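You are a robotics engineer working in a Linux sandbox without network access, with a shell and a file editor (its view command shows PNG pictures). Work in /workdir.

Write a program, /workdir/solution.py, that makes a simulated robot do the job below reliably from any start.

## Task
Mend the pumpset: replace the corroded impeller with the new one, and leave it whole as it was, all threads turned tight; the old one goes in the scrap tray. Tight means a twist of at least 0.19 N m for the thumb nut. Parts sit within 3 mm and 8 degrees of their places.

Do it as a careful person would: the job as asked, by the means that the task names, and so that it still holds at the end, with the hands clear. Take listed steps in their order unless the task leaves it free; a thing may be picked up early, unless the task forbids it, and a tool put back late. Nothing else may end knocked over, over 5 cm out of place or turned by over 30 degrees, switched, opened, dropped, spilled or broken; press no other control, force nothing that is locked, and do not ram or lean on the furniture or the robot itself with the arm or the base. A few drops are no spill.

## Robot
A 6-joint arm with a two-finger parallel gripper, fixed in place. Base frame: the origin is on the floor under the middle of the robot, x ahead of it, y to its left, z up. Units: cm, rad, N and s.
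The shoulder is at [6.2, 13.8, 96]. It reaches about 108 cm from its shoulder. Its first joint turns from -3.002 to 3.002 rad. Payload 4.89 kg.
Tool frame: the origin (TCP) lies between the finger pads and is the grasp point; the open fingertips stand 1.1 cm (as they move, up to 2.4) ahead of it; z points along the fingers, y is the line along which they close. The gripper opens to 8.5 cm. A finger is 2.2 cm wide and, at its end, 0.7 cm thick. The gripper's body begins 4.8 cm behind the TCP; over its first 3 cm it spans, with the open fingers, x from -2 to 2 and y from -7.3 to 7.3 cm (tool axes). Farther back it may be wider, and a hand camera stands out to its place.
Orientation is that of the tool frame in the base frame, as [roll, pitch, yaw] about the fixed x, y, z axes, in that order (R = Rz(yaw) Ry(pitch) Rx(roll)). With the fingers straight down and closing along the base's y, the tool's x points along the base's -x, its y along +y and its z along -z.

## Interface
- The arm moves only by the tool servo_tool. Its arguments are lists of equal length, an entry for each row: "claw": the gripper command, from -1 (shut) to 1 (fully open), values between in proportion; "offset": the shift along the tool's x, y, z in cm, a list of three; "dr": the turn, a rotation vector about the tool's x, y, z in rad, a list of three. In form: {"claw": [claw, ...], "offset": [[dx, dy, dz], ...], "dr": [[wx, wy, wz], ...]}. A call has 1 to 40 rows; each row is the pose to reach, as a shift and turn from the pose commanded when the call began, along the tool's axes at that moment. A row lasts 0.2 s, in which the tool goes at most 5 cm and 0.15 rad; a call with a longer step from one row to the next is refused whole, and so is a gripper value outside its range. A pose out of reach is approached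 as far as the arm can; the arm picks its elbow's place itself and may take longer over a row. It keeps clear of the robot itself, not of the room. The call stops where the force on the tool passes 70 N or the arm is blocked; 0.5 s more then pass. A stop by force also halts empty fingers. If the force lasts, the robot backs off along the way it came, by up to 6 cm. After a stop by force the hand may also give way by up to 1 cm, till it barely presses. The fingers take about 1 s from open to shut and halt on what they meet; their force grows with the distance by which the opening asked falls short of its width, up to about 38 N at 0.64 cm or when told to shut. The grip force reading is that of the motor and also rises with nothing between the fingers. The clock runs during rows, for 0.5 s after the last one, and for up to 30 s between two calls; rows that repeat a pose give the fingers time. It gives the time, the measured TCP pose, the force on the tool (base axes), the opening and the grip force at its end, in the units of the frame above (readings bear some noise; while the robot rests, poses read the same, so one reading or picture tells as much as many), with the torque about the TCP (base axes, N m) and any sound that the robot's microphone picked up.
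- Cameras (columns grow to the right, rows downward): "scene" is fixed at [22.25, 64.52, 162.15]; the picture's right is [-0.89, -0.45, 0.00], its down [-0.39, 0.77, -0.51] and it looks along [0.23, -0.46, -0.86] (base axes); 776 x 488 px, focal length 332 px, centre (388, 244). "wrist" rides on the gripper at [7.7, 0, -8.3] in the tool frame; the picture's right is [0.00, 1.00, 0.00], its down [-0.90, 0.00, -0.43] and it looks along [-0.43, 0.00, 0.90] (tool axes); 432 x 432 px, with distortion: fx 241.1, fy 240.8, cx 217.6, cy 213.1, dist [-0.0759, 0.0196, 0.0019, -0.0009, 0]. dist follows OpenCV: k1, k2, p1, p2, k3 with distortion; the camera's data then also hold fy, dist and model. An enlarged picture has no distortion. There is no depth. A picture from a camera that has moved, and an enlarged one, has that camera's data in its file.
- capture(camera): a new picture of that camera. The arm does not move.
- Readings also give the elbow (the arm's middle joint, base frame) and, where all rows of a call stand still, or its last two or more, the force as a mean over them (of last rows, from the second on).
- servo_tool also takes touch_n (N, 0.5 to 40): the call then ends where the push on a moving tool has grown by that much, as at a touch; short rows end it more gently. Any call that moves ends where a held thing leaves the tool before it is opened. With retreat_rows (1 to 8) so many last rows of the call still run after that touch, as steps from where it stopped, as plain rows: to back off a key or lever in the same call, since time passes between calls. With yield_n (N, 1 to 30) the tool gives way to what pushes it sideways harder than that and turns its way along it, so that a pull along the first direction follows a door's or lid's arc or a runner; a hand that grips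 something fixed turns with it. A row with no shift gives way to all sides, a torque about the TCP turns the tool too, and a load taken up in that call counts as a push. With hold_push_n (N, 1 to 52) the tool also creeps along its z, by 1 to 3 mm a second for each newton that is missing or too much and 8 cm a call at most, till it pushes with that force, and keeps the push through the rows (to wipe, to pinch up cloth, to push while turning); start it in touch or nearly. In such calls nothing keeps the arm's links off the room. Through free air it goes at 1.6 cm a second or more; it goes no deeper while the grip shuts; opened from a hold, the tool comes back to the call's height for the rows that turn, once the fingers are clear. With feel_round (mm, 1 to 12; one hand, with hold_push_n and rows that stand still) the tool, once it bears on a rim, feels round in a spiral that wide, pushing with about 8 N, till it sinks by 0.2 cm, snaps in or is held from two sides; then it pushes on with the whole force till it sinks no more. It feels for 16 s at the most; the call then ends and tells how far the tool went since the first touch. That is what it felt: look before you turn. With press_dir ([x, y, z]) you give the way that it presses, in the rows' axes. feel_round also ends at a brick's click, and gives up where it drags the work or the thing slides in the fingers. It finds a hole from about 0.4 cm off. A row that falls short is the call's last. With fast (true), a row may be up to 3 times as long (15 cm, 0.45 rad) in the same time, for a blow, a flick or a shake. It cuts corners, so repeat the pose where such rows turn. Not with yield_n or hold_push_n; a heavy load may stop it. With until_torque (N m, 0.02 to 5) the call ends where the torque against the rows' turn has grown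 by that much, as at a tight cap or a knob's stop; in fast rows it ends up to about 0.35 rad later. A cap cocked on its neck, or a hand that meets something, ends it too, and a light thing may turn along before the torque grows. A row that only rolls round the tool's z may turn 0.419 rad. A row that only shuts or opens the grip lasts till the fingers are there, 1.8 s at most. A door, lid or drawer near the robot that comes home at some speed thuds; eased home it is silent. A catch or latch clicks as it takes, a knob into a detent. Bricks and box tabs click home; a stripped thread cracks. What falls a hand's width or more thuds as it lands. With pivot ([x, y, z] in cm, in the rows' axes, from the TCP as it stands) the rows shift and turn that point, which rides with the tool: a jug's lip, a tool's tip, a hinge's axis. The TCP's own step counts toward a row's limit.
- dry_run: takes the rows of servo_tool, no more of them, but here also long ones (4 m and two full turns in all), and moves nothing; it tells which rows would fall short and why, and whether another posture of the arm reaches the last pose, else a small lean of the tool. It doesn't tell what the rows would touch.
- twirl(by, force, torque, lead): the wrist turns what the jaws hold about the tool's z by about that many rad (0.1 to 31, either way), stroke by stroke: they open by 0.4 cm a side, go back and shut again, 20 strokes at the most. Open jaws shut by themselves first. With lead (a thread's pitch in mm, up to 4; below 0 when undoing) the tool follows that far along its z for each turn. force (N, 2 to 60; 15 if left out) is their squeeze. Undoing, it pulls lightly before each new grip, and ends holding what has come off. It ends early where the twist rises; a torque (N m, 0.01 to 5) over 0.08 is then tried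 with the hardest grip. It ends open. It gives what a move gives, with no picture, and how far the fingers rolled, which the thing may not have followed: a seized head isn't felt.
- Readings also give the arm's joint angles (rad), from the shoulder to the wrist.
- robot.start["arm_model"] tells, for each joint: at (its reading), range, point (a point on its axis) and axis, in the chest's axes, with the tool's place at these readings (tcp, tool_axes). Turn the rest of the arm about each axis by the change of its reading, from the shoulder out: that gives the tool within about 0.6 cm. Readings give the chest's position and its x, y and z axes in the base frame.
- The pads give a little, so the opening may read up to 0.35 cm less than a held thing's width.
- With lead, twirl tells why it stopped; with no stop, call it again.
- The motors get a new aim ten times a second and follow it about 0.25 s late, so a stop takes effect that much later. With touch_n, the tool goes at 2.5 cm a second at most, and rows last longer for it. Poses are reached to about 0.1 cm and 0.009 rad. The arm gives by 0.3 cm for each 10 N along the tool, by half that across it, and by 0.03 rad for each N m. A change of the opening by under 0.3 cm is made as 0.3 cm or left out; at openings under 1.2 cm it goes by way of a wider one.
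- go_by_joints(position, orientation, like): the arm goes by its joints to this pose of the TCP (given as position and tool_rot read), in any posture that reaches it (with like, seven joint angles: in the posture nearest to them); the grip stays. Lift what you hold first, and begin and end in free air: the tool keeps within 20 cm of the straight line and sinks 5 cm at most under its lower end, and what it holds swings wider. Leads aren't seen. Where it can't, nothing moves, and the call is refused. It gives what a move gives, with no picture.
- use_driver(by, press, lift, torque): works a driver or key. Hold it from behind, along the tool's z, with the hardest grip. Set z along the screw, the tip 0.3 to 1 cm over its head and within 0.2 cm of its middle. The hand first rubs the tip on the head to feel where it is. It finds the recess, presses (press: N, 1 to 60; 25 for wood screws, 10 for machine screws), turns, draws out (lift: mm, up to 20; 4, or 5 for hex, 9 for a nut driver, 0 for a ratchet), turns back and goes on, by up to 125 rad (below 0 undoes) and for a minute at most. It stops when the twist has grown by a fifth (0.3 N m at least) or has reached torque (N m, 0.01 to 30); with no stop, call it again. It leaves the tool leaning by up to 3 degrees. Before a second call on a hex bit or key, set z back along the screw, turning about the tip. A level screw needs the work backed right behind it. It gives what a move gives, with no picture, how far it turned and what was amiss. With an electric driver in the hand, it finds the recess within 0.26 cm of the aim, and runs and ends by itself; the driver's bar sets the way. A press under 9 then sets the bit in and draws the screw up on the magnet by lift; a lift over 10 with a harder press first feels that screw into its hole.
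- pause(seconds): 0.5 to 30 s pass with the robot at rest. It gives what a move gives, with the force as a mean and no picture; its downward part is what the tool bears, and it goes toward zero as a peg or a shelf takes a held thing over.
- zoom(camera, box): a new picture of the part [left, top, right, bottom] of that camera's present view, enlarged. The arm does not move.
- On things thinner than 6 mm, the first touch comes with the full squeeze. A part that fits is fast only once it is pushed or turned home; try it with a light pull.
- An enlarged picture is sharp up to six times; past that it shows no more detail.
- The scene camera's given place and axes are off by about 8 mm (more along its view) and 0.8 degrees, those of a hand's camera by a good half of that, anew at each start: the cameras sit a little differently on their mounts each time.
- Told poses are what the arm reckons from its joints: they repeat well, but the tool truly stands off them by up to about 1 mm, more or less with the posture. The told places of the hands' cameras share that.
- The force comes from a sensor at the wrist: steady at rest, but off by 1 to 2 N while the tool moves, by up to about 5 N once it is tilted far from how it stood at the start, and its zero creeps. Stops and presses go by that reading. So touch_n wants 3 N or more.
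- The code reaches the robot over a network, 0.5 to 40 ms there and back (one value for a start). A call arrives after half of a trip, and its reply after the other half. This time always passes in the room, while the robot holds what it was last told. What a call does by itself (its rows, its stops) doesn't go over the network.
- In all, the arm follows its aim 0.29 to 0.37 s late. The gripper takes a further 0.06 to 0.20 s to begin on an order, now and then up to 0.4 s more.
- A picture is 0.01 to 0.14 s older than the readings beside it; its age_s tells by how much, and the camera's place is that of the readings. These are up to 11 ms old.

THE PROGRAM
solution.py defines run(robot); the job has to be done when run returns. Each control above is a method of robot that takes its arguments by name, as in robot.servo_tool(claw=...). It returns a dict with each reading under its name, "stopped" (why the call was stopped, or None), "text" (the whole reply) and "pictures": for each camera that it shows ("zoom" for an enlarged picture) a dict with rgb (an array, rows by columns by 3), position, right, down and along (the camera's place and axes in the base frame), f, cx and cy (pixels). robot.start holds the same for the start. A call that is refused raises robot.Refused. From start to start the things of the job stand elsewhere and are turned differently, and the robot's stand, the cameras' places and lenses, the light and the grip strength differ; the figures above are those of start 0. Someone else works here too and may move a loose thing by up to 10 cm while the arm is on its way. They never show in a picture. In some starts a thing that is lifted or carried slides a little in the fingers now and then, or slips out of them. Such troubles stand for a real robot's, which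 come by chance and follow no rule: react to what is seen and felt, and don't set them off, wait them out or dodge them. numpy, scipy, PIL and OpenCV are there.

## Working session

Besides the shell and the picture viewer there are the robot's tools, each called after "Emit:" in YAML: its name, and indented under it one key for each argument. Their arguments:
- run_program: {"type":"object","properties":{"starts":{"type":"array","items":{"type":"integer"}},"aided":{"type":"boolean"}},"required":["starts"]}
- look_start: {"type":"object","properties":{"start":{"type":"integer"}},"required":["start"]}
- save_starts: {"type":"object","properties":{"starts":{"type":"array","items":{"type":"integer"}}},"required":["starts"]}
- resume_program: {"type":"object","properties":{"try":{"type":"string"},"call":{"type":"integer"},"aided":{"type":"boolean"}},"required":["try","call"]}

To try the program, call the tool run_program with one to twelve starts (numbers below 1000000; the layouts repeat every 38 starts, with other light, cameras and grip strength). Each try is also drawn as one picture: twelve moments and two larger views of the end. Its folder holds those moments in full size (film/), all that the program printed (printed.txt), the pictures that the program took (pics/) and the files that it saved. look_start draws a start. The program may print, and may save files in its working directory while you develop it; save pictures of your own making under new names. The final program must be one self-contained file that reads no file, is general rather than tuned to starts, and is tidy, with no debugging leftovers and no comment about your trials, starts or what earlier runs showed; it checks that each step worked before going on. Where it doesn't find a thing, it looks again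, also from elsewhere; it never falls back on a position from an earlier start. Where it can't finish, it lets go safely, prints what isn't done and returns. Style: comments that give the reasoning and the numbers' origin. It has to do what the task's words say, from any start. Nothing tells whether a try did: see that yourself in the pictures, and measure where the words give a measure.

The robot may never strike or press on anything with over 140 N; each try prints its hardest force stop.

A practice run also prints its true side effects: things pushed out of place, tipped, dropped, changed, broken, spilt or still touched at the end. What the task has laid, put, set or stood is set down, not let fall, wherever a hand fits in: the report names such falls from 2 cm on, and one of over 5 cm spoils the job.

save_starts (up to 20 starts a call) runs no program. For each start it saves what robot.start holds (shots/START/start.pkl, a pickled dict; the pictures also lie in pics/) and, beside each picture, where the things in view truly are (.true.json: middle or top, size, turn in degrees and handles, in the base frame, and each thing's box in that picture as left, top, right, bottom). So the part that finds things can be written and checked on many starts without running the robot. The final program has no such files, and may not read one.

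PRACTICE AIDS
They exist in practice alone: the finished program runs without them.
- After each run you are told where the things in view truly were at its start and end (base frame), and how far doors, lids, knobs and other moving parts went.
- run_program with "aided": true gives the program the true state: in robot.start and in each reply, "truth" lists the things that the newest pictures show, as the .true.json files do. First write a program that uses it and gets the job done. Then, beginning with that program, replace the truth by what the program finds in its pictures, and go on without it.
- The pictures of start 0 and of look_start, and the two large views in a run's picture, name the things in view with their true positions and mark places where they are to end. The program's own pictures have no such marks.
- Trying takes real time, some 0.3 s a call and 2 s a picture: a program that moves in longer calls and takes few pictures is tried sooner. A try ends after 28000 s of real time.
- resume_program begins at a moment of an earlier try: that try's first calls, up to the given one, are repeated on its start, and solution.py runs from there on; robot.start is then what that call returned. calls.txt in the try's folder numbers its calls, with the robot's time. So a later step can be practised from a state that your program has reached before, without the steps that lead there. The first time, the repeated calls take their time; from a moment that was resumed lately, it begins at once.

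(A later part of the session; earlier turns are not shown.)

```bash
cd /workdir; sed -n 760,1100p dev/core.py; echo ------; cat dev/tail.py; cat dev/build.sh
```

```text
                views.append(self.look())
            roll, lean, _ = self.plan_grasp(part, opening, views + self.overviews)
        self.arm.open(opening)
        self.travel(self.grasp(part, part.pose, roll, lean).moved(UP * 4))
        # It may have been moved meanwhile, and from here it shows best.
        pose = self.examine(part, part.pose)
        if not pose:
            raise Mishap(f"the {part.name} is no longer where it was")
        part.pose = pose
        self.close_on(part, self.grasp(part, pose, roll, lean))
        self.lift()

    def lift(self):
        """Draws the held part straight up, slowly enough for studs and for the shaft's tight fit."""
        self.arm.move(self.arm.aim.moved(UP * 2.6), step=0.25)
        self.inspect()

    def tool_for(self, part, pose):
        """The tool pose that puts the held part at pose, turning it as little as the arm allows."""
        for stand in part.stands(pose):
            tool = stand @ part.grip.inv()
            if self.arm.reaches(tool) and self.clearance(tool, part.width + 0.9, part) > -0.15:
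                return tool
        raise Mishap(f"the hand can't bring the {part.name} to its place")

    def release(self):
        part = self.arm.held
        self.arm.open(part.width + 0.9)
        self.arm.move(self.arm.aim.moved(UP * 2.6), step=1.0)

    def set_down(self, part, point):
        """Lowers the held part till it stands on the surface at point, and only then lets go."""
        tool = self.tool_for(part, Pose(point, part.pose.R).level())
        self.travel(tool.moved(UP * 3.8))  # over any loose thing, also if the part has slid
        touched = self.arm.move(tool.moved(-UP * 0.8), step=0.25, touch=4)
        self.inspect()
        if not touched or abs(part.pose.p[2] - point[2]) > 0.35:
            self.arm.move(self.arm.aim.moved(UP * 3))
            raise Mishap(f"the {part.name} didn't come down on a bare surface")
        self.release()
        part.pose = part.pose.level().at(point[2])

    def free_place(self, part):
        """A patch of bare bench, with room for the fingers, as near as may be to the pump's front."""
        front = self.pump.at(self.bench).p + self.arm.down(self.pump.p).R[:, 0] * 17
        places = front + grid(24, 1.0)
        room = np.max([view.room(places, self.new) for view in self.overviews], 0)
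        for other in self.parts:
            if other is not part and other.pose is not None:
                room = np.minimum(room, apart(places, other.pose.p) - other.radius)
        room = np.minimum(room, apart(places, self.pump.p) - 12)  # so that the gripper's body clears the pump
        good = (room > max(part.radius + 2.5, 5.0)) & (np.abs(apart(places, self.arm.shoulder) - 57) < 27)
        if not good.any():
            raise Mishap(f"there is no free place for the {part.name}")
        return places[good][apart(places[good], front).argmin()]

    def park(self, part):
        self.take(part)
        try:
            self.set_down(part, self.free_place(part))
        except Mishap:
            if self.arm.held:  # the bench isn't as it was mapped
                self.overviews = [view for _, view in zip(range(2), self.look_around())]
            raise

    def insert(self, part, catch, rest):
        """Threads the held part onto its stud or shaft.

        catch and rest are the heights over its seat at which it would ride on the tip, and at which it comes
        to rest when it is on. If it rides, it is tried again a little to each side."""
        self.travel(self.tool_for(part, part.seat).moved(UP * (catch + 1.5)))
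        for nudge in [np.zeros(3), np.zeros(3), *circle(0.15, 0, 6)]:
            self.inspect()
            tool = self.tool_for(part, part.seat.moved(nudge))
            self.arm.settle(tool.moved(UP * (catch + 0.4)))
            self.arm.move(tool.moved(UP * (rest - 0.6)), step=0.12, touch=5)
            self.inspect()
            if part.pose.p[2] < part.seat.p[2] + catch - 0.3:
                return
            self.arm.move(self.arm.aim.moved(UP * 1.0), step=0.5)
        raise Mishap(f"the {part.name} doesn't go on")

    # ------------------------------------------------------------------ the steps

    def onto_nut(self, nut, height):
        """Brings the open fingers round a nut that is height over its seat; the roll axis is the stud's."""
        tool = self.grasp(nut, nut.seat.moved(UP * height))
        self.arm.open(NUT_OPEN)
        if apart(self.arm.aim.p, tool.p) > 1:
            self.travel(tool.moved(UP * 2.6))
        self.arm.settle(tool.moved(UP * 2.6))
        if self.arm.move(tool, step=0.4, touch=6):
            raise Mishap("the fingers met something on the way to a nut")

    def check_nut(self):
        if abs(self.arm.opening - self.nuts[0].width) > 0.4:
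            raise Mishap("the fingers missed a nut")

    def undo(self, nut):
        """Unscrews a nut stroke by stroke, rising with its thread, till a light pull lifts it."""
        if self.arm.held is nut or nut.pose is not nut.seat:
            return
        self.onto_nut(nut, 0.0)
        rise = 2 * SWING * PITCH / (2 * np.pi)
        for done in range(1, 15):
            self.arm.stroke(NUT_OPEN, SWING)
            self.arm.stroke(0.0, -SWING, -rise)
            self.check_nut()
            if done * rise > THREAD:
                here = self.arm.aim
                if not self.arm.move(here.moved(UP * 1.2), step=0.15, touch=6):
                    nut.pose = nut.seat.moved(UP * (min(done * rise, THREAD + 0.1) + 1.2))
                    self.arm.held, nut.grip = nut, self.arm.pose.inv() @ nut.pose
                    self.arm.stroke(0.0, 0.0)
                    self.inspect()
                    return
                self.arm.move(here, step=0.3)
        raise Mishap("a nut doesn't come off")

    def remove_nut(self, nut):
        self.undo(nut)
        self.park(nut)

    def remove_cover(self):
        if self.cover.pose is self.cover.seat:
            tool = self.grasp(self.cover, self.cover.seat)
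            self.arm.open(self.cover.width + 1.2)
            self.travel(tool.moved(UP * 2.6))
            self.close_on(self.cover, tool)
            self.cover.pose = self.cover.pose.moved()
            self.lift()
        self.park(self.cover)

    def measure_seat(self):
        """The old impeller shows where the new one has to sit, and how the shaft's square is turned."""
        self.arm.open(self.old.width + 2.0)
        for roll in (0.0, 1.5, -1.5):
            self.travel(self.arm.down(self.pump.p + UP * 6.5, roll))
            pose = self.examine(self.old, self.pump.moved(-UP), slack=0)  # it lies 1 below the flange
            if pose and apart(pose.p, self.pump.p) < 0.25:
                self.old.pose = self.old.seat = self.new.seat = Pose(self.pump.at(pose.p[2]).p, pose.level().R)
                return
        raise Mishap("the old impeller can't be seen in the pump")

    def scrap_old(self):
        old = self.old
        if old.pose is old.seat:
            tool = self.grasp(old, old.seat)
            self.arm.open(old.width + 1.2)
            self.travel(tool.moved(UP * 2.6))
            self.close_on(old, tool)
            self.lift()
        self.take(old)
        self.find_tray()
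        # The tray's floor leaves 1.9 to spare all round; half of that is spent on an easier reach.
        self.set_down(old, self.tray.p + unit((self.arm.shoulder - self.tray.p) * FLAT))
        self.arm.open(8.5)
        if not (self.spot_tray(self.find(old)) and np.all(np.abs(self.tray.inv()(old.pose.p)) < TRAY + [-2.5, -2.5, 0.5])):
            raise Mishap("the old impeller isn't in the tray")

    def fetch(self, part):
        """Takes a part so that it hangs straight; one that needed a leaning hand is set down and taken anew."""
        self.take(part)
        if part.grip.lean > 0.07:
            self.park(part)
            self.take(part)

    def fit_new(self):
        new = self.new
        self.fetch(new)
        self.insert(new, SHAFT_TOP, 1.0)
        # The fit slides at 10 to 20 N. Should the hub slip in the pads, the fingertips push on the disc.
        self.arm.move(self.arm.aim.moved(-UP * (new.pose.p[2] - new.seat.p[2] + 1.6)), step=0.1, touch=32)
        self.release()
        if not self.is_seated(new):
            raise Mishap("the new impeller isn't home")

    def fit_cover(self):
        cover = self.cover
        self.fetch(cover)
        self.insert(cover, STUD_TOP, 0.0)
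        self.arm.move(self.arm.aim.moved(-UP * (cover.pose.p[2] - cover.seat.p[2] + 0.8)), step=0.12, touch=12)
        self.release()
        if not self.is_seated(cover):
            raise Mishap("the cover doesn't lie flat")

    def fit_nut(self, nut):
        """Sets a nut on its stud and runs it down till it is snug."""
        if nut.pose is nut.seat:
            return
        self.fetch(nut)
        self.insert(nut, STUD_TOP - PLATE_TOP, THREAD)
        self.release()
        if not self.is_seated(nut, THREAD, 0.25):
            raise Mishap("a nut doesn't sit on its stud")
        self.onto_nut(nut, THREAD)
        fall = 2 * SWING * PITCH / (2 * np.pi)
        for done in range(12):
            left = THREAD - done * fall
            self.arm.stroke(NUT_OPEN, -SWING)
            # A stop comes 0.3 s late and the twist grows by 1 N m a radian, so the last turn goes slowly.
            snug = self.arm.stroke(0.0, SWING, np.clip(left, 0, fall), 0.41 if left > 1.8 * fall else 0.14, 0.1)
            self.check_nut()
            if snug:
                break
        self.arm.open(NUT_OPEN)
        self.arm.move(self.arm.aim.moved(UP * 2.6), step=1.0)
        if not self.is_seated(nut):
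            raise Mishap("a nut doesn't run down its thread")
        nut.pose = nut.seat

    def twist(self):
        """The twist that the tool exerts, clockwise from above; the sensor tells what comes back."""
        return self.arm.state["moment"][2]

    def tighten(self, nut):
        """Turns a snug nut on in small steps till the wrist, at rest, reads the full twist."""
        self.onto_nut(nut, 0.0)
        for _ in range(4):
            self.arm.stroke(NUT_OPEN, -1.0)
            zero = self.twist()
            self.arm.shut()
            self.check_nut()
            while self.arm.posture(self.arm.aim)[1] < 2.4:
                missing = TIGHT - (self.twist() - zero)
                if missing <= 0:
                    self.arm.open(NUT_OPEN)
                    self.arm.move(self.arm.aim.moved(UP * 2.6), step=1.0)
                    return
                self.arm.move(self.arm.aim.spun(min(0.7 * missing + 0.03, 0.25)))
        raise Mishap("a nut doesn't get tight")

    def check_pump(self):
        self.arm.open(8.5)
        self.hover(self.pump.p, 28)
        support, pose = fit(CLOSED_PUMP, self.pump, [self.look(self.pump.p, 8.5)], [0.1, 0.1, 0.1, 0, 0, 0.02])
        if support < SURE or np.linalg.norm(pose.p - self.pump.p) > 0.25:
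            raise Mishap("the pump doesn't look as it did")

    # ------------------------------------------------------------------ the whole

    def steps(self):
        nuts = list(enumerate(self.nuts, 1))
        return [("find the pump", self.measure_pump),
                ("find the new impeller and the scrap tray", self.survey),
                *[(f"take off nut {k}", lambda nut=nut: self.remove_nut(nut)) for k, nut in nuts],
                ("take off the cover", self.remove_cover),
                ("measure the impeller's seat", self.measure_seat),
                ("put the old impeller in the scrap tray", self.scrap_old),
                ("press the new impeller home", self.fit_new),
                ("put the cover back", self.fit_cover),
                *[(f"run on nut {k}", lambda nut=nut: self.fit_nut(nut)) for k, nut in nuts],
                *[(f"tighten nut {k}", lambda nut=nut: self.tighten(nut)) for k, nut in nuts],
                ("check the closed pump", self.check_pump)]

    def back_off(self):
        """After a mishap: lets go of anything not known to be held, and rises."""
        if not self.arm.held and 0.5 < self.arm.opening < 4:
            self.arm.open(self.arm.opening + 0.9)
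        if self.arm.aim.p[2] < self.transit:
            self.arm.move(self.arm.aim.moved(UP * min(3, self.transit - self.arm.aim.p[2])), step=0.5, touch=30)

    def attempt(self, name, action):
        """Does a step, again after a mishap; tells whether it got done."""
        for count in range(TRIES):
            try:
                if count:
                    self.back_off()
                action()
                return True
            except (Mishap, self.robot.Refused) as trouble:
                print(f"{name}: {trouble}")
        return False

    def withdraw(self):
        """Sets down whatever is still held and takes the hand up out of the way."""
        self.back_off()
        if self.arm.held:
            self.park(self.arm.held)
        self.arm.move(self.arm.raised(self.arm.aim, self.transit + 8))


def run(robot):
    job = Job(robot)
    steps = job.steps()
    while steps and job.attempt(*steps[0]):
        steps.pop(0)
    job.attempt("withdraw", job.withdraw)
    print("Not done: " + "; ".join(name for name, _ in steps) if steps else "The pumpset is mended.")
------


# ======================= development only =======================
import sys as _sys, traceback as _tb, pickle as _pk, time as _time
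_real_run = run
def _fmt(x):
    if isinstance(x, Pose): return 'P(%.2f %.2f %.2f y%.1f l%.1f)' % (*x.p, np.degrees(np.arctan2(x.R[1,0],x.R[0,0])), np.degrees(x.lean))
    if isinstance(x, Part): return x.name
    if isinstance(x, View): return 'view'
    if isinstance(x, np.ndarray): return str(np.round(x, 2).tolist())
    if isinstance(x, (float, np.floating)): return '%.3f' % x
    if isinstance(x, (list, tuple)): return '[' + ' '.join(_fmt(y) for y in x[:6]) + ']'
    if callable(x): return ''
    return str(x)
class _Proxy:
    def __init__(s, robot, log):
        s._r = robot; s.start = robot.start; s.Refused = robot.Refused; s.n = 0; s.log = log; s.truth = {}; s.t = 0; s.last = robot.start
    def _call(s, name, **kw):
        s.n += 1
        r = getattr(s._r, name)(**kw); s.t = r.get('t', s.t)
        if r.get('truth') is not None: s.truth = r['truth']
        if name == 'servo_tool':
            s.last = r
            ex = [x for x in r['text'].split('\n') if not x.startswith(('t:','position','tool_rot','contact_f','moment','gripper_w','grip_f','joint','elbow','chest','stopped','mean force'))]
            s.log('   #%d rows %d %s p %s F %s M %s w %s j6 %.2f %s %s' % (s.n, len(kw['claw']), {k:v for k,v in kw.items() if k not in ('claw','offset','dr')} or '', r['position'], r['contact_force'], r['moment'], r['gripper_width'], r['joint angles'][-1], (r['stopped'] or '')[:110], ex or ''))
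        else:
            s.log('   #%d %s %s' % (s.n, name, kw.get('box', '')))
            _pk.dump((list(r['pictures'].values())[0], {k: v for k, v in s.last.items() if k != 'pictures'}, r.get('truth'), s.job.mount.copy()), open('v%03d.pkl' % s.n, 'wb'))
        return r
    def servo_tool(s, **kw): return s._call('servo_tool', **kw)
    def capture(s, **kw): return s._call('capture', **kw)
    def zoom(s, **kw): return s._call('zoom', **kw)
    def pause(s, **kw): return s._call('pause', **kw)
def run(robot):
    f = open('log.txt', 'w')
    def log(m): f.write('%6.1f %s\n' % (px.t, m)); f.flush()
    px = _Proxy(robot, log)
    names = {'cover': 'pump cover'}
    def truth(part):
        ts = [t for t in px.truth if t['name'] == names.get(part.name, part.name)]
        if not ts or part.pose is None: return ''
        t = min(ts, key=lambda t: np.linalg.norm(np.array(t['centre']) - part.pose(UP * 1.2)))
        return ' | est %s true c%s y%s t%s err %s' % (_fmt(part.pose), t['centre'], t['yaw'], t['tilt'], _fmt(part.pose(UP * 1.2) - t['centre']))
    def wrapm(cls, name):
        fn = getattr(cls, name)
        def w(self, *a, **k):
            px.job = self
            held = self.arm.held
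            log('> %s %s' % (name, _fmt(a)))
            try: r = fn(self, *a, **k)
            except Exception as e:
                log('! %s %r' % (name, e))
                if name in STEPS: log('   TRUTH ' + str([(t['name'], t.get('centre'), t.get('tilt')) for t in px.truth]))
                raise
            part = next((x for x in a if isinstance(x, Part)), held)
            log('< %s %s%s%s' % (name, _fmt(r) if r is not None else '', truth(part) if part else '', ' grip ' + _fmt(part.grip) if name == 'inspect' else ''))
            if name == 'measure_pump': log('   pump %s mount %s' % (_fmt(self.pump), np.round(self.mount, 4)) + truth(self.cover))
            return r
        setattr(cls, name, w)
    STEPS = 'measure_pump survey remove_nut remove_cover measure_seat scrap_old fit_new fit_cover fit_nut tighten check_pump withdraw'.split()
    for n in STEPS + 'find_pump examine spot find spot_tray inspect is_seated plan_grasp close_on take set_down free_place park insert undo back_off'.split():
        if hasattr(Job, n): wrapm(Job, n)
    g = globals(); bf = g['best_fit']
    def best_fit_logged(*a, **k):
        r = bf(*a, **k); log('     fit %s' % _fmt(r)); return r
    g['best_fit'] = best_fit_logged
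    try: _real_run(px)
    except Exception:
        log(_tb.format_exc()); print(_tb.format_exc()[-600:])
    finally: f.close()
#!/bin/sh
# build.sh debug | clean
cd /workdir
if [ "$1" = clean ]; then cp dev/core.py solution.py; else cat dev/core.py dev/tail.py > solution.py; fi
python3 -c "import ast;ast.parse(open('/workdir/solution.py').read())" && wc -l solution.py
```

```bash
cd /workdir; nproc; free -g | head -2; df -h . | tail -1; du -sh runs; ls runs | tail -8; sh dev/build.sh debug
```

```text
2
               total        used        free      shared  buff/cache   available
Mem:               3           0           3           0           0           3
/dev/vda        252G  2.1G   80G   3% /
615M	runs
012_start19
012_start20
012_start22
012_start24
012_start25
012_start29
013_start0
013_start11
1118 solution.py
```

Emit:
run_program:
  starts: [1,3,8,19,6,9,15,29,20,22,36,32]
  aided: true

```text
start 1: the program ran to its end; ended at 986 s after 453 calls; force stops 0; side effects: none; picture: runs/014_start1/film.png
truly, at the start (base frame, cm): new impeller middle [74.4, 16.2, 75.2], turned 160.0 degrees; pump cover middle [58.5, 20.0, 91.4], turned -90.0 degrees; thumb nut middle [53.8, 20.0, 92.1], turned -90.0 degrees; thumb nut middle [60.9, 15.9, 92.1], turned -90.0 degrees; thumb nut middle [60.8, 24.1, 92.1], turned -90.0 degrees; scrap tray top [59.0, 47.0, 74.4], turned -90.0 degrees
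truly, at the end (base frame, cm): pump cover middle [58.5, 19.9, 91.4], turned -90.0 degrees; thumb nut middle [53.8, 20.0, 92.1], turned 59.0 degrees; thumb nut middle [60.8, 15.9, 92.1], turned 59.0 degrees; thumb nut middle [60.9, 24.1, 92.1], turned 51.0 degrees; corroded impeller middle [58.5, 46.3, 75.6], turned -90.0 degrees; scrap tray top [59.0, 47.0, 74.4], turned -90.0 degrees; scrap tray middle [59.0, 47.0, 75.2], turned -90.0 degrees
take off the cover: the cover slipped out of the fingers
press the new impeller home: the new impeller is no longer where it was
The pumpset is mended.

start 3: the program ran to its end; ended at 938 s after 630 calls; force stops 0; side effects: none; picture: runs/014_start3/film.png
truly, at the start (base frame, cm): new impeller middle [66.0, 48.8, 75.2], turned -123.0 degrees; pump cover middle [55.5, 62.6, 91.4], turned -45.0 degrees; thumb nut middle [52.2, 59.3, 92.1], turned -45.0 degrees; thumb nut middle [60.0, 61.4, 92.1], turned -45.0 degrees; thumb nut middle [54.3, 67.1, 92.1], turned -45.0 degrees; scrap tray top [36.8, 82.0, 74.4], turned -45.0 degrees
truly, at the end (base frame, cm): pump cover middle [55.5, 62.6, 91.4], turned -45.0 degrees; thumb nut middle [41.2, 45.1, 75.2], turned 153.0 degrees; thumb nut middle [37.0, 53.1, 75.2], turned 151.0 degrees; thumb nut middle [54.3, 67.1, 92.1], turned 99.0 degrees; corroded impeller middle [36.5, 81.2, 75.6], turned -45.0 degrees; scrap tray top [36.8, 82.0, 74.4], turned -45.0 degrees; scrap tray middle [36.8, 82.0, 75.2], turned -45.0 degrees
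take off nut 3: the thumb nut slipped out of the fingers
put the cover back: the cover slipped out of the fingers
run on nut 2: the thumb nut is nowhere to be seen
run on nut 2: the thumb nut is nowhere to be seen
run on nut 2: the thumb nut is nowhere to be seen
run on nut 2: the thumb nut is out of the hand's reach
run on nut 2: the thumb nut is out of the hand's reach
Not done: run on nut 2; run on nut 3; tighten nut 1; tighten nut 2; tighten nut 3; check the closed pump

start 8: the program ran to its end; ended at 578 s after 359 calls; force stops 0; side effects: none; picture: runs/014_start8/film.png
truly, at the start (base frame, cm): new impeller middle [57.0, 42.9, 75.2], turned 176.0 degrees; pump cover middle [52.0, 59.0, 91.4], turned -45.0 degrees; thumb nut middle [48.6, 55.7, 92.1], turned -45.0 degrees; thumb nut middle [56.5, 57.8, 92.1], turned -45.0 degrees; thumb nut middle [50.8, 63.6, 92.1], turned -45.0 degrees; scrap tray top [33.2, 78.5, 74.4], turned -45.0 degrees
truly, at the end (base frame, cm): thumb nut middle [35.4, 51.6, 75.2], turned 114.0 degrees; thumb nut middle [33.4, 44.5, 75.2], turned 110.0 degrees; thumb nut middle [39.5, 46.6, 75.2], turned 115.0 degrees; scrap tray top [33.2, 78.5, 74.4], turned -45.0 degrees; scrap tray middle [33.2, 78.5, 75.2], turned -45.0 degrees
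take off the cover: the cover slipped out of the fingers
take off the cover: the cover is nowhere to be seen
take off the cover: the cover is nowhere to be seen
take off the cover: the cover is nowhere to be seen
take off the cover: the cover is nowhere to be seen
Not done: take off the cover; measure the impeller's seat; put the old impeller in the scrap tray; press the new impeller home; put the cover back; run on nut 1; run on nut 2; run on nut 3; tighten nut 1; tighten nut 2; tighten nut 3; check the closed pump

start 19: the program ran to its end; ended at 623 s after 301 calls; force stops 0; side effects: none; picture: runs/014_start19/film.png
truly, at the start (base frame, cm): new impeller middle [103.3, -5.4, 75.2], turned -98.0 degrees; pump cover middle [88.5, 5.0, 91.4], turned -90.0 degrees; thumb nut middle [83.8, 5.0, 92.1], turned -90.0 degrees; thumb nut middle [90.9, 0.9, 92.1], turned -90.0 degrees; thumb nut middle [90.9, 9.1, 92.1], turned -90.0 degrees; scrap tray top [89.0, 32.0, 74.4], turned -90.0 degrees
truly, at the end (base frame, cm): new impeller middle [103.3, -5.4, 75.2], turned -98.0 degrees; pump cover middle [62.6, 17.6, 75.2], turned -90.0 degrees; thumb nut middle [68.6, 0.6, 75.2], turned 71.0 degrees; thumb nut middle [71.7, 13.6, 75.2], turned 69.0 degrees; thumb nut middle [70.7, 6.7, 75.2], turned 73.0 degrees; corroded impeller middle [87.9, 31.5, 75.6], turned -89.0 degrees; scrap tray top [89.0, 32.0, 74.4], turned -90.0 degrees; scrap tray middle [89.0, 32.0, 75.2], turned -90.0 degrees
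put the old impeller in the scrap tray: the old impeller isn't in the tray
put the old impeller in the scrap tray: the old impeller isn't in the tray
put the old impeller in the scrap tray: the old impeller isn't in the tray
put the old impeller in the scrap tray: the old impeller isn't in the tray
put the old impeller in the scrap tray: the old impeller isn't in the tray
Not done: put the old impeller in the scrap tray; press the new impeller home; put the cover back; run on nut 1; run on nut 2; run on nut 3; tighten nut 1; tighten nut 2; tighten nut 3; check the closed pump

start 6: the program ran to its end; ended at 380 s after 258 calls; force stops 0; side effects: none; picture: runs/014_start6/film.png
truly, at the start (base frame, cm): new impeller middle [81.6, 51.4, 75.2], turned 75.0 degrees; pump cover middle [66.1, 59.0, 91.4], turned -45.0 degrees; thumb nut middle [62.8, 55.7, 92.1], turned -45.0 degrees; thumb nut middle [70.7, 57.8, 92.1], turned -45.0 degrees; thumb nut middle [64.9, 63.6, 92.1], turned -45.0 degrees; scrap tray top [47.4, 78.5, 74.4], turned -45.0 degrees
truly, at the end (base frame, cm): new impeller middle [81.6, 51.4, 75.2], turned 75.0 degrees; pump cover middle [66.1, 59.0, 91.4], turned -45.0 degrees; thumb nut middle [19.7, 72.8, 75.2], turned 157.0 degrees; thumb nut middle [70.7, 57.8, 92.1], turned -45.0 degrees; thumb nut middle [52.3, 48.2, 75.2], turned 134.0 degrees; scrap tray top [47.4, 78.5, 74.4], turned -45.0 degrees; scrap tray middle [47.4, 78.5, 75.2], turned -45.0 degrees
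take off nut 2: the thumb nut slipped out of the fingers
take off nut 2: the thumb nut is nowhere to be seen
take off nut 2: the thumb nut is nowhere to be seen
take off nut 2: the thumb nut is out of the hand's reach
take off nut 2: the thumb nut is nowhere to be seen
Not done: take off nut 2; take off nut 3; take off the cover; measure the impeller's seat; put the old impeller in the scrap tray; press the new impeller home; put the cover back; run on nut 1; run on nut 2; run on nut 3; tighten nut 1; tighten nut 2; tighten nut 3; check the closed pump

start 9: the program ran to its end; ended at 735 s after 340 calls; force stops 0; side effects: none; picture: runs/014_start9/film.png
truly, at the start (base frame, cm): new impeller middle [85.7, 38.0, 75.2], turned 9.0 degrees; pump cover middle [66.1, 52.0, 91.4], turned -45.0 degrees; thumb nut middle [62.8, 48.6, 92.1], turned -45.0 degrees; thumb nut middle [70.7, 50.8, 92.1], turned -45.0 degrees; thumb nut middle [64.9, 56.5, 92.1], turned -45.0 degrees; scrap tray top [47.4, 71.4, 74.4], turned -45.0 degrees
truly, at the end (base frame, cm): new impeller middle [85.7, 38.0, 75.2], turned 9.0 degrees; pump cover middle [42.7, 47.1, 75.2], turned -44.0 degrees; thumb nut middle [25.0, 42.0, 75.2], turned 126.0 degrees; thumb nut middle [31.6, 39.2, 75.2], turned -107.0 degrees; thumb nut middle [50.2, 44.1, 75.2], turned 74.0 degrees; corroded impeller middle [52.7, 39.2, 75.2], turned -122.0 degrees; scrap tray top [47.4, 71.4, 74.4], turned -45.0 degrees
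put the old impeller in the scrap tray: the corroded impeller slipped out of the fingers
put the old impeller in the scrap tray: the old impeller isn't in the tray
put the old impeller in the scrap tray: the old impeller isn't in the tray
put the old impeller in the scrap tray: the old impeller isn't in the tray
put the old impeller in the scrap tray: the corroded impeller slipped out of the fingers
Not done: put the old impeller in the scrap tray; press the new impeller home; put the cover back; run on nut 1; run on nut 2; run on nut 3; tighten nut 1; tighten nut 2; tighten nut 3; check the closed pump

start 15: the program ran to its end; ended at 1092 s after 596 calls; force stops 0; side effects: none; picture: runs/014_start15/film.png
truly, at the start (base frame, cm): new impeller middle [70.9, 57.3, 75.2], turned -51.0 degrees; pump cover middle [55.5, 62.6, 91.4], turned -45.0 degrees; thumb nut middle [52.2, 59.3, 92.1], turned -45.0 degrees; thumb nut middle [60.0, 61.4, 92.1], turned -45.0 degrees; thumb nut middle [54.3, 67.1, 92.1], turned -45.0 degrees; scrap tray top [36.8, 82.0, 74.4], turned -45.0 degrees
truly, at the end (base frame, cm): pump cover middle [55.5, 62.6, 91.4], turned -45.0 degrees; thumb nut middle [52.2, 59.3, 92.1], turned 78.0 degrees; thumb nut middle [60.0, 61.4, 92.1], turned 73.0 degrees; thumb nut middle [54.3, 67.1, 92.1], turned 70.0 degrees; corroded impeller middle [36.4, 81.3, 75.6], turned -45.0 degrees; scrap tray top [36.8, 82.0, 74.4], turned -45.0 degrees; leaflet middle [88.0, 67.6, 87.3], turned -31.0 degrees; scrap tray middle [36.8, 82.0, 75.2], turned -45.0 degrees
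put the cover back: the cover slipped out of the fingers
run on nut 3: the thumb nut is nowhere to be seen
run on nut 3: the thumb nut is nowhere to be seen
The pumpset is mended.

start 29: the program ran to its end; ended at 1026 s after 510 calls; force stops 0; side effects: none; picture: runs/014_start29/film.png
truly, at the start (base frame, cm): new impeller middle [79.8, 39.1, 75.2], turned 31.0 degrees; pump cover middle [66.1, 44.9, 91.4], turned -45.0 degrees; thumb nut middle [62.8, 41.6, 92.1], turned -45.0 degrees; thumb nut middle [70.6, 43.7, 92.1], turned -45.0 degrees; thumb nut middle [64.9, 49.5, 92.1], turned -45.0 degrees; scrap tray top [47.4, 64.4, 74.4], turned -45.0 degrees
truly, at the end (base frame, cm): pump cover middle [66.1, 44.9, 91.4], turned -45.0 degrees; thumb nut middle [62.8, 41.6, 92.1], turned 100.0 degrees; thumb nut middle [70.6, 43.7, 92.1], turned 118.0 degrees; thumb nut middle [64.9, 49.5, 92.1], turned 111.0 degrees; corroded impeller middle [46.8, 63.6, 75.6], turned -45.0 degrees; scrap tray top [47.4, 64.4, 74.4], turned -45.0 degrees; leaflet middle [96.1, 51.5, 87.3], turned -39.0 degrees; scrap tray middle [47.4, 64.4, 75.2], turned -45.0 degrees
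put the cover back: the cover slipped out of the fingers
The pumpset is mended.

start 20: the program ran to its end; ended at 995 s after 447 calls; force stops 0; side effects: none; picture: runs/014_start20/film.png
truly, at the start (base frame, cm): new impeller middle [78.4, 36.2, 75.2], turned 1.0 degrees; pump cover middle [66.1, 44.9, 91.4], turned -45.0 degrees; thumb nut middle [62.8, 41.6, 92.1], turned -45.0 degrees; thumb nut middle [70.6, 43.7, 92.1], turned -45.0 degrees; thumb nut middle [64.9, 49.5, 92.1], turned -45.0 degrees; scrap tray top [47.4, 64.4, 74.4], turned -45.0 degrees
truly, at the end (base frame, cm): pump cover middle [66.1, 44.9, 91.4], turned -45.0 degrees; thumb nut middle [62.8, 41.6, 92.1], turned 84.0 degrees; thumb nut middle [70.6, 43.7, 92.1], turned 71.0 degrees; thumb nut middle [64.9, 49.5, 92.1], turned 75.0 degrees; corroded impeller middle [46.6, 63.4, 75.6], turned -45.0 degrees; scrap tray top [47.4, 64.4, 74.4], turned -45.0 degrees; scrap tray middle [47.4, 64.4, 75.2], turned -45.0 degrees; leaflet middle [102.8, 44.4, 87.3], turned -54.0 degrees
press the new impeller home: the new impeller slipped out of the fingers
The pumpset is mended.

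start 22: the program ran to its end; ended at 601 s after 281 calls; force stops 0; side effects: none; picture: runs/014_start22/film.png
truly, at the start (base frame, cm): new impeller middle [87.6, 22.0, 75.2], turned -179.0 degrees; pump cover middle [73.5, 25.0, 91.4], turned -90.0 degrees; thumb nut middle [68.8, 25.0, 92.1], turned -90.0 degrees; thumb nut middle [75.9, 20.9, 92.1], turned -90.0 degrees; thumb nut middle [75.9, 29.1, 92.1], turned -90.0 degrees; scrap tray top [74.0, 52.0, 74.4], turned -90.0 degrees
truly, at the end (base frame, cm): new impeller middle [87.6, 22.0, 75.2], turned -179.0 degrees; pump cover middle [56.8, 11.1, 75.2], turned -91.0 degrees; thumb nut middle [54.8, 27.0, 75.2], turned 67.0 degrees; thumb nut middle [50.9, 19.1, 75.2], turned 74.0 degrees; thumb nut middle [56.8, 21.0, 75.2], turned 81.0 degrees; corroded impeller middle [73.3, 51.5, 75.6], turned -87.0 degrees; scrap tray top [74.0, 52.0, 74.4], turned -90.0 degrees; scrap tray middle [74.0, 52.0, 75.2], turned -90.0 degrees
put the old impeller in the scrap tray: the corroded impeller slipped out of the fingers
put the old impeller in the scrap tray: the old impeller isn't in the tray
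put the old impeller in the scrap tray: the old impeller isn't in the tray
put the old impeller in the scrap tray: the old impeller isn't in the tray
put the old impeller in the scrap tray: the old impeller isn't in the tray
Not done: put the old impeller in the scrap tray; press the new impeller home; put the cover back; run on nut 1; run on nut 2; run on nut 3; tighten nut 1; tighten nut 2; tighten nut 3; check the closed pump

start 36: the program ran to its end; ended at 971 s after 444 calls; force stops 0; side effects: none; picture: runs/014_start36/film.png
truly, at the start (base frame, cm): new impeller middle [47.6, 53.1, 75.2], turned -150.0 degrees; pump cover middle [55.5, 62.6, 91.4], turned -45.0 degrees; thumb nut middle [52.2, 59.3, 92.1], turned -45.0 degrees; thumb nut middle [60.0, 61.4, 92.1], turned -45.0 degrees; thumb nut middle [54.3, 67.1, 92.1], turned -45.0 degrees; scrap tray top [36.7, 82.0, 74.4], turned -45.0 degrees
truly, at the end (base frame, cm): pump cover middle [55.5, 62.6, 91.4], turned -45.0 degrees; thumb nut middle [52.2, 59.3, 92.1], turned 107.0 degrees; thumb nut middle [60.0, 61.4, 92.1], turned 104.0 degrees; thumb nut middle [54.3, 67.1, 92.1], turned 109.0 degrees; corroded impeller middle [36.4, 81.3, 75.6], turned -42.0 degrees; scrap tray top [36.7, 82.0, 74.4], turned -45.0 degrees; scrap tray middle [36.7, 82.0, 75.2], turned -45.0 degrees
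The pumpset is mended.

start 32: the program ran to its end; ended at 681 s after 321 calls; force stops 0; side effects: none; picture: runs/014_start32/film.png
truly, at the start (base frame, cm): new impeller middle [48.9, 53.7, 75.2], turned -52.0 degrees; pump cover middle [73.2, 52.0, 91.4], turned -45.0 degrees; thumb nut middle [69.9, 48.6, 92.1], turned -45.0 degrees; thumb nut middle [77.7, 50.8, 92.1], turned -45.0 degrees; thumb nut middle [72.0, 56.5, 92.1], turned -45.0 degrees; scrap tray top [54.4, 71.4, 74.4], turned -45.0 degrees
truly, at the end (base frame, cm): new impeller middle [48.9, 53.7, 75.2], turned -52.0 degrees; pump cover middle [62.5, 33.7, 75.2], turned -45.0 degrees; thumb nut middle [54.4, 47.8, 75.2], turned 106.0 degrees; thumb nut middle [52.3, 40.8, 75.2], turned 118.0 degrees; thumb nut middle [58.3, 42.8, 75.2], turned 109.0 degrees; corroded impeller middle [54.0, 70.6, 75.6], turned -45.0 degrees; scrap tray top [54.4, 71.4, 74.4], turned -45.0 degrees; scrap tray middle [54.4, 71.4, 75.2], turned -45.0 degrees
put the old impeller in the scrap tray: the old impeller isn't in the tray
put the old impeller in the scrap tray: the old impeller isn't in the tray
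put the old impeller in the scrap tray: the old impeller isn't in the tray
put the old impeller in the scrap tray: the old impeller isn't in the tray
put the old impeller in the scrap tray: the old impeller isn't in the tray
Not done: put the old impeller in the scrap tray; press the new impeller home; put the cover back; run on nut 1; run on nut 2; run on nut 3; tighten nut 1; tighten nut 2; tighten nut 3; check the closed pump
```

```bash
cd /workdir/runs; for s in 19 32 22 9; do echo == $s; awk '/> scrap_old/{f=1} f' 014_start$s/log.txt | grep -v '^ *[0-9.]*    #' | grep -v ' > ' | grep -v TRUTH | head -32 | cut -c1-200; done
```

```text
== 19
 372.0 < close_on  | est P(88.55 4.96 89.28 y90.5 l0.0) true c[88.5, 5.0, 90.4] y-90.0 t0 err [0.05, -0.04, 0.08]
 375.3      fit [0.947 P(88.53 4.97 92.09 y90.4 l0.1)]
 375.3 < inspect  | est P(88.53 4.97 92.09 y90.4 l0.1) true c[88.5, 5.0, 93.2] y-90.0 t0 err [0.04, -0.03, 0.09] grip P(0.05 0.03 3.43 y84.2 l0.1)
 375.3 < take  | est P(88.53 4.97 92.09 y90.4 l0.1) true c[88.5, 5.0, 93.2] y-90.0 t0 err [0.04, -0.03, 0.09]
 379.5 < spot_tray True | est P(88.53 4.97 92.09 y90.4 l0.1) true c[85.6, 30.5, 102.7] y-72.0 t0 err [2.94, -25.53, -9.41]
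 387.7      fit [0.970 P(87.99 31.54 74.50 y90.5 l0.1)]
 387.7 < inspect  | est P(87.99 31.54 74.50 y90.5 l0.1) true c[88.0, 31.5, 75.6] y-90.0 t0 err [-0.01, 0.04, 0.1] grip P(0.05 0.01 3.41 y84.3 l0.2)
 390.8 < set_down  | est P(87.99 31.54 74.42 y90.5 l0.0) true c[88.0, 31.5, 75.6] y-90.0 t0 err [-0.01, 0.04, 0.02]
 396.6      fit [0.946 P(88.17 31.51 74.16 y0.2 l0.2)]
 396.6      fit [0.963 P(88.14 31.50 74.29 y0.3 l0.3)]
 396.6 < examine P(88.14 31.50 74.29 y90.3 l0.3) | est P(87.99 31.54 74.42 y90.5 l0.0) true c[88.0, 31.5, 75.6] y-90.0 t0 err [-0.01, 0.04, 0.02]
 396.6 < spot True | est P(88.14 31.50 74.29 y90.3 l0.3) true c[88.0, 31.5, 75.6] y-90.0 t0 err [0.13, 0.0, -0.11]
 396.6 < find view | est P(88.14 31.50 74.29 y90.3 l0.3) true c[88.0, 31.5, 75.6] y-90.0 t0 err [0.13, 0.0, -0.11]
 396.6 < spot_tray False
 396.6 ! scrap_old Mishap("the old impeller isn't in the tray")
 396.6 < back_off 
 399.3      fit [0.943 P(88.15 31.53 74.17 y0.1 l0.2)]
 399.3      fit [0.970 P(88.12 31.52 74.30 y0.1 l0.4)]
 399.3 < examine P(88.12 31.52 74.30 y90.1 l0.4) | est P(88.14 31.50 74.29 y90.3 l0.3) true c[88.0, 31.5, 75.6] y-90.0 t0 err [0.13, 0.0, -0.11]
 399.3 < spot True | est P(88.12 31.52 74.30 y90.1 l0.4) true c[88.0, 31.5, 75.6] y-90.0 t0 err [0.11, 0.02, -0.1]
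 399.3 < find view | est P(88.12 31.52 74.30 y90.1 l0.4) true c[88.0, 31.5, 75.6] y-90.0 t0 err [0.11, 0.02, -0.1]
 399.3 < plan_grasp [1.800 0.000 25.970] | est P(88.12 31.52 74.30 y90.1 l0.4) true c[88.0, 31.5, 75.6] y-90.0 t0 err [0.11, 0.02, -0.1]
 410.3 < plan_grasp [0.600 -0.150 6.500] | est P(88.12 31.52 74.30 y90.1 l0.4) true c[88.0, 31.5, 75.6] y-90.0 t0 err [0.11, 0.02, -0.1]
 419.5      fit [0.930 P(88.04 31.51 74.47 y90.2 l0.4)]
 419.5      fit [0.938 P(88.02 31.53 74.50 y90.4 l0.3)]
 419.5 < examine P(88.02 31.53 74.50 y90.4 l0.3) | est P(88.12 31.52 74.30 y90.1 l0.4) true c[88.0, 31.5, 75.6] y-90.0 t0 err [0.11, 0.02, -0.1]
 426.4 < close_on  | est P(88.02 31.53 74.50 y90.4 l0.3) true c[88.0, 31.6, 75.6] y-90.0 t0 err [0.01, -0.07, 0.1]
 429.7      fit [0.962 P(88.01 31.54 77.03 y90.5 l0.1)]
 429.7 < inspect  | est P(88.01 31.54 77.03 y90.5 l0.1) true c[88.0, 31.6, 78.2] y-90.0 t0 err [0.01, -0.06, 0.03] grip P(0.20 0.00 3.63 y68.0 l8.7)
 429.7 < take  | est P(88.01 31.54 77.03 y90.5 l0.1) true c[88.0, 31.6, 78.2] y-90.0 t0 err [0.01, -0.06, 0.03]
 434.3 < spot_tray True | est P(88.01 31.54 77.03 y90.5 l0.1) true c[85.4, 30.6, 102.5] y-56.0 t9 err [2.61, 0.94, -24.27]
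 443.0      fit [0.971 P(88.20 31.64 74.48 y90.5 l0.2)]
== 32
 375.3 < close_on  | est P(73.20 51.94 89.25 y137.1 l0.0) true c[73.2, 52.0, 90.4] y-45.0 t0 err [0.0, -0.06, 0.05]
 378.6      fit [0.985 P(73.18 51.95 91.96 y136.6 l0.1)]
 378.6 < inspect  | est P(73.18 51.95 91.96 y136.6 l0.1) true c[73.2, 52.0, 93.1] y-45.0 t0 err [-0.02, -0.05, 0.06] grip P(0.06 -0.08 3.43 y72.6 l0.2)
 378.6 < take  | est P(73.18 51.95 91.96 y136.6 l0.1) true c[73.2, 52.0, 93.1] y-45.0 t0 err [-0.02, -0.05, 0.06]
 382.8 < spot_tray False | est P(73.18 51.95 91.96 y136.6 l0.1) true c[53.8, 70.6, 102.8] y-27.0 t0 err [19.38, -18.65, -9.64]
 386.6 < spot_tray False | est P(73.18 51.95 91.96 y136.6 l0.1) true c[68.7, 31.2, 111.7] y-58.0 t0 err [4.48, 20.75, -18.54]
 389.7 < spot_tray True | est P(73.18 51.95 91.96 y136.6 l0.1) true c[53.2, 59.1, 111.7] y-33.0 t0 err [19.98, -7.15, -18.54]
 398.6      fit [0.947 P(53.81 70.59 74.48 y136.4 l0.1)]
 398.6 < inspect  | est P(53.81 70.59 74.48 y136.4 l0.1) true c[53.8, 70.6, 75.6] y-45.0 t0 err [0.0, -0.01, 0.08] grip P(0.08 -0.06 3.39 y73.1 l0.2)
 401.8 < set_down  | est P(53.81 70.59 74.42 y136.4 l0.0) true c[53.8, 70.6, 75.6] y-45.0 t0 err [0.01, -0.01, 0.02]
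 407.6      fit [0.681 P(53.89 70.68 74.00 y0.2 l0.4)]
 407.6      fit [0.963 P(53.88 70.67 74.12 y43.5 l0.3)]
 407.6 < examine P(53.88 70.67 74.12 y133.5 l0.3) | est P(53.81 70.59 74.42 y136.4 l0.0) true c[53.8, 70.6, 75.6] y-45.0 t0 err [0.01, -0.01, 0.02]
 407.6 < spot True | est P(53.88 70.67 74.12 y133.5 l0.3) true c[53.8, 70.6, 75.6] y-45.0 t0 err [0.09, 0.08, -0.28]
 407.6 < find view | est P(53.88 70.67 74.12 y133.5 l0.3) true c[53.8, 70.6, 75.6] y-45.0 t0 err [0.09, 0.08, -0.28]
 407.6 < spot_tray False
 407.6 ! scrap_old Mishap("the old impeller isn't in the tray")
 407.6 < back_off 
 410.4      fit [0.700 P(53.90 70.67 74.04 y0.1 l0.4)]
 410.4      fit [0.975 P(53.89 70.67 74.18 y47.1 l0.2)]
 410.4 < examine P(53.89 70.67 74.18 y137.1 l0.2) | est P(53.88 70.67 74.12 y133.5 l0.3) true c[53.8, 70.6, 75.6] y-45.0 t0 err [0.09, 0.08, -0.28]
 410.4 < spot True | est P(53.89 70.67 74.18 y137.1 l0.2) true c[53.8, 70.6, 75.6] y-45.0 t0 err [0.09, 0.07, -0.22]
 410.4 < find view | est P(53.89 70.67 74.18 y137.1 l0.2) true c[53.8, 70.6, 75.6] y-45.0 t0 err [0.09, 0.07, -0.22]
 410.4 < plan_grasp [1.500 0.000 27.280] | est P(53.89 70.67 74.18 y137.1 l0.2) true c[53.8, 70.6, 75.6] y-45.0 t0 err [0.09, 0.07, -0.22]
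 421.5 < plan_grasp [-2.700 0.000 9.293] | est P(53.89 70.67 74.18 y137.1 l0.2) true c[53.8, 70.6, 75.6] y-45.0 t0 err [0.09, 0.07, -0.22]
 428.4      fit [0.983 P(53.79 70.58 74.41 y136.0 l0.1)]
 428.4      fit [0.981 P(53.82 70.60 74.46 y135.7 l0.0)]
 428.4 < examine P(53.82 70.60 74.46 y135.7 l0.0) | est P(53.89 70.67 74.18 y137.1 l0.2) true c[53.8, 70.6, 75.6] y-45.0 t0 err [0.09, 0.07, -0.22]
 435.4 < close_on  | est P(53.82 70.60 74.46 y135.7 l0.0) true c[53.8, 70.6, 75.6] y-45.0 t0 err [0.02, -0.0, 0.06]
 438.7      fit [0.985 P(53.88 70.59 77.05 y135.7 l0.2)]
 438.7 < inspect  | est P(53.88 70.59 77.05 y135.7 l0.2) true c[53.8, 70.6, 78.2] y-45.0 t0 err [0.08, -0.01, 0.05] grip P(-0.01 0.08 3.47 y-114.0 l0.3)
 438.7 < take  | est P(53.88 70.59 77.05 y135.7 l0.2) true c[53.8, 70.6, 78.2] y-45.0 t0 err [0.08, -0.01, 0.05]
== 22
 380.9 < close_on  | est P(73.54 24.87 89.29 y88.8 l0.0) true c[73.5, 25.0, 90.4] y-90.0 t0 err [0.04, -0.13, 0.09]
 384.1 ! scrap_old Mishap('the corroded impeller slipped out of the fingers')
 386.6 < back_off 
 391.6      fit [0.816 P(73.62 24.85 90.38 y1.9 l1.0)]
 391.6      fit [0.926 P(73.56 24.87 90.51 y3.4 l1.9)]
 391.6 < examine P(73.56 24.87 90.51 y93.4 l1.9) | est P(73.55 24.88 95.37 y88.8 l0.0) true c[73.5, 24.9, 91.7] y-85.0 t3 err [0.05, -0.02, 4.87]
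 391.6 < spot True | est P(73.56 24.87 90.51 y93.4 l1.9) true c[73.5, 24.9, 91.7] y-85.0 t3 err [0.08, -0.06, 0.01]
 391.6 < find view | est P(73.56 24.87 90.51 y93.4 l1.9) true c[73.5, 24.9, 91.7] y-85.0 t3 err [0.08, -0.06, 0.01]
 391.6 < plan_grasp [0.000 0.000 28.713] | est P(73.56 24.87 90.51 y93.4 l1.9) true c[73.5, 24.9, 91.7] y-85.0 t3 err [0.08, -0.06, 0.01]
 397.0      fit [0.923 P(73.52 24.88 90.56 y94.2 l2.5)]
 397.0      fit [0.924 P(73.51 24.89 90.58 y96.2 l2.7)]
 397.0 < examine P(73.51 24.89 90.58 y96.2 l2.7) | est P(73.56 24.87 90.51 y93.4 l1.9) true c[73.5, 24.9, 91.7] y-85.0 t3 err [0.08, -0.06, 0.01]
 404.1 < close_on  | est P(73.51 24.89 90.58 y96.2 l2.7) true c[73.5, 24.9, 91.7] y-87.0 t4 err [0.05, -0.06, 0.07]
 407.4      fit [0.964 P(73.50 24.76 93.18 y94.8 l2.9)]
 407.4 < inspect  | est P(73.50 24.76 93.18 y94.8 l2.9) true c[73.5, 24.8, 94.3] y-87.0 t3 err [0.03, -0.09, 0.08] grip P(0.04 -0.08 3.48 y95.0 l0.4)
 407.4 < take  | est P(73.50 24.76 93.18 y94.8 l2.9) true c[73.5, 24.8, 94.3] y-87.0 t3 err [0.03, -0.09, 0.08]
 411.5 < spot_tray True | est P(73.50 24.76 93.18 y94.8 l2.9) true c[73.9, 51.6, 102.8] y-68.0 t1 err [-0.37, -26.89, -8.42]
 419.8      fit [0.954 P(73.34 51.29 74.53 y94.2 l0.4)]
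 419.8 < inspect  | est P(73.34 51.29 74.53 y94.2 l0.4) true c[73.3, 51.4, 75.6] y-87.0 t1 err [0.05, -0.12, 0.13] grip P(0.04 -0.07 3.45 y95.8 l0.6)
 422.9 < set_down  | est P(73.34 51.29 74.43 y94.2 l0.0) true c[73.3, 51.4, 75.6] y-88.0 t0 err [0.04, -0.11, 0.03]
 428.8      fit [0.925 P(73.40 51.26 74.19 y1.8 l0.1)]
 428.8      fit [0.925 P(73.38 51.25 74.33 y2.3 l0.1)]
 428.8 < examine P(73.38 51.25 74.33 y92.3 l0.1) | est P(73.34 51.29 74.43 y94.2 l0.0) true c[73.3, 51.4, 75.6] y-88.0 t0 err [0.04, -0.11, 0.03]
 428.8 < spot True | est P(73.38 51.25 74.33 y92.3 l0.1) true c[73.3, 51.4, 75.6] y-88.0 t0 err [0.08, -0.15, -0.07]
 428.8 < find view | est P(73.38 51.25 74.33 y92.3 l0.1) true c[73.3, 51.4, 75.6] y-88.0 t0 err [0.08, -0.15, -0.07]
 428.8 < spot_tray False
 428.8 ! scrap_old Mishap("the old impeller isn't in the tray")
 428.8 < back_off 
 431.7      fit [0.922 P(73.41 51.30 74.18 y1.6 l0.0)]
 431.7      fit [0.929 P(73.39 51.29 74.30 y90.3 l0.1)]
 431.7 < examine P(73.39 51.29 74.30 y90.3 l0.1) | est P(73.38 51.25 74.33 y92.3 l0.1) true c[73.3, 51.4, 75.6] y-88.0 t0 err [0.08, -0.15, -0.07]
 431.7 < spot True | est P(73.39 51.29 74.30 y90.3 l0.1) true c[73.3, 51.4, 75.6] y-88.0 t0 err [0.09, -0.11, -0.1]
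== 9
 400.6 < close_on  | est P(66.04 52.00 89.19 y135.1 l0.0) true c[66.1, 52.0, 90.4] y-45.0 t0 err [-0.06, -0.0, -0.01]
 403.9      fit [0.981 P(66.05 52.07 91.83 y135.0 l0.1)]
 403.9 < inspect  | est P(66.05 52.07 91.83 y135.0 l0.1) true c[66.1, 52.0, 93.0] y-45.0 t0 err [-0.05, 0.07, 0.03] grip P(0.00 0.05 3.38 y76.5 l0.0)
 403.9 < take  | est P(66.05 52.07 91.83 y135.0 l0.1) true c[66.1, 52.0, 93.0] y-45.0 t0 err [-0.05, 0.07, 0.03]
 408.2 < spot_tray False | est P(66.05 52.07 91.83 y135.0 l0.1) true c[47.1, 70.9, 102.4] y-27.0 t0 err [18.95, -18.83, -9.37]
 411.9 < spot_tray False | est P(66.05 52.07 91.83 y135.0 l0.1) true c[62.6, 31.1, 111.3] y-60.0 t0 err [3.45, 20.97, -18.27]
 415.1 < spot_tray False | est P(66.05 52.07 91.83 y135.0 l0.1) true c[45.8, 58.3, 111.0] y-33.0 t0 err [20.25, -6.23, -17.97]
 419.3 < spot_tray False | est P(66.05 52.07 91.83 y135.0 l0.1) true c[75.5, 36.6, 104.9] y-152.0 t0 err [-9.45, 15.47, -11.87]
 422.0 ! scrap_old Mishap('the corroded impeller slipped out of the fingers')
 422.0 < back_off 
 426.2      fit [0.720 P(72.91 35.58 73.93 y-0.0 l0.1)]
 426.2      fit [0.971 P(72.92 35.58 73.93 y55.0 l0.0)]
 426.2 < examine P(72.92 35.58 73.93 y145.0 l0.0) | est P(68.59 47.66 107.95 y135.0 l0.0) true c[73.0, 35.6, 75.2] y-123.0 t0 err [-4.41, 12.06, 33.95]
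 426.2 < spot True | est P(72.92 35.58 73.93 y145.0 l0.0) true c[73.0, 35.6, 75.2] y-123.0 t0 err [-0.08, -0.02, -0.07]
 426.2 < find view | est P(72.92 35.58 73.93 y145.0 l0.0) true c[73.0, 35.6, 75.2] y-123.0 t0 err [-0.08, -0.02, -0.07]
 426.2 < plan_grasp [0.000 0.000 0.798] | est P(72.92 35.58 73.93 y145.0 l0.0) true c[73.0, 35.6, 75.2] y-123.0 t0 err [-0.08, -0.02, -0.07]
 437.8 < plan_grasp [0.000 0.000 0.000] | est P(72.92 35.58 73.93 y145.0 l0.0) true c[73.0, 35.6, 75.2] y-123.0 t0 err [-0.08, -0.02, -0.07]
 446.0      fit [0.929 P(72.92 35.57 73.97 y145.9 l0.1)]
 446.0      fit [0.928 P(72.92 35.57 73.97 y146.3 l0.2)]
 446.0 < examine P(72.92 35.57 73.97 y146.3 l0.2) | est P(72.92 35.58 73.93 y145.0 l0.0) true c[73.0, 35.6, 75.2] y-123.0 t0 err [-0.08, -0.02, -0.07]
 453.3 < close_on  | est P(72.92 35.57 73.97 y146.3 l0.2) true c[73.0, 35.5, 75.2] y-124.0 t0 err [-0.08, 0.07, -0.03]
 456.6      fit [0.987 P(73.00 35.54 76.58 y146.4 l0.2)]
 456.6 < inspect  | est P(73.00 35.54 76.58 y146.4 l0.2) true c[73.1, 35.5, 77.8] y-124.0 t0 err [-0.1, 0.04, -0.02] grip P(-0.03 0.03 3.44 y51.9 l0.4)
 456.6 < take  | est P(73.00 35.54 76.58 y146.4 l0.2) true c[73.1, 35.5, 77.8] y-124.0 t0 err [-0.1, 0.04, -0.02]
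 462.7 < spot_tray False | est P(73.00 35.54 76.58 y146.4 l0.2) true c[47.2, 71.0, 102.6] y-91.0 t0 err [25.8, -35.46, -24.82]
 466.4 < spot_tray False | est P(73.00 35.54 76.58 y146.4 l0.2) true c[62.6, 31.1, 111.7] y-125.0 t0 err [10.4, 4.44, -33.92]
 469.6 < spot_tray False | est P(73.00 35.54 76.58 y146.4 l0.2) true c[45.8, 58.4, 111.7] y-97.0 t0 err [27.2, -22.86, -33.92]
 473.8 < spot_tray False | est P(73.00 35.54 76.58 y146.4 l0.2) true c[75.5, 36.6, 105.7] y145.0 t1 err [-2.5, -1.06, -27.92]
 481.1 < spot_tray False | est P(73.00 35.54 76.58 y146.4 l0.2) true c[56.4, 67.1, 105.6] y-6.0 t1 err [16.6, -31.56, -27.82]
 489.5 < spot_tray False | est P(73.00 35.54 76.58 y146.4 l0.2) true c[66.1, 52.0, 111.6] y95.0 t1 err [6.9, -16.46, -33.82]
 494.7 < spot_tray True | est P(73.00 35.54 76.58 y146.4 l0.2) true c[40.6, 36.4, 110.9] y-112.0 t0 err [32.4, -0.86, -33.12]
 503.8      fit [0.974 P(46.69 69.97 74.41 y145.6 l0.3)]
```

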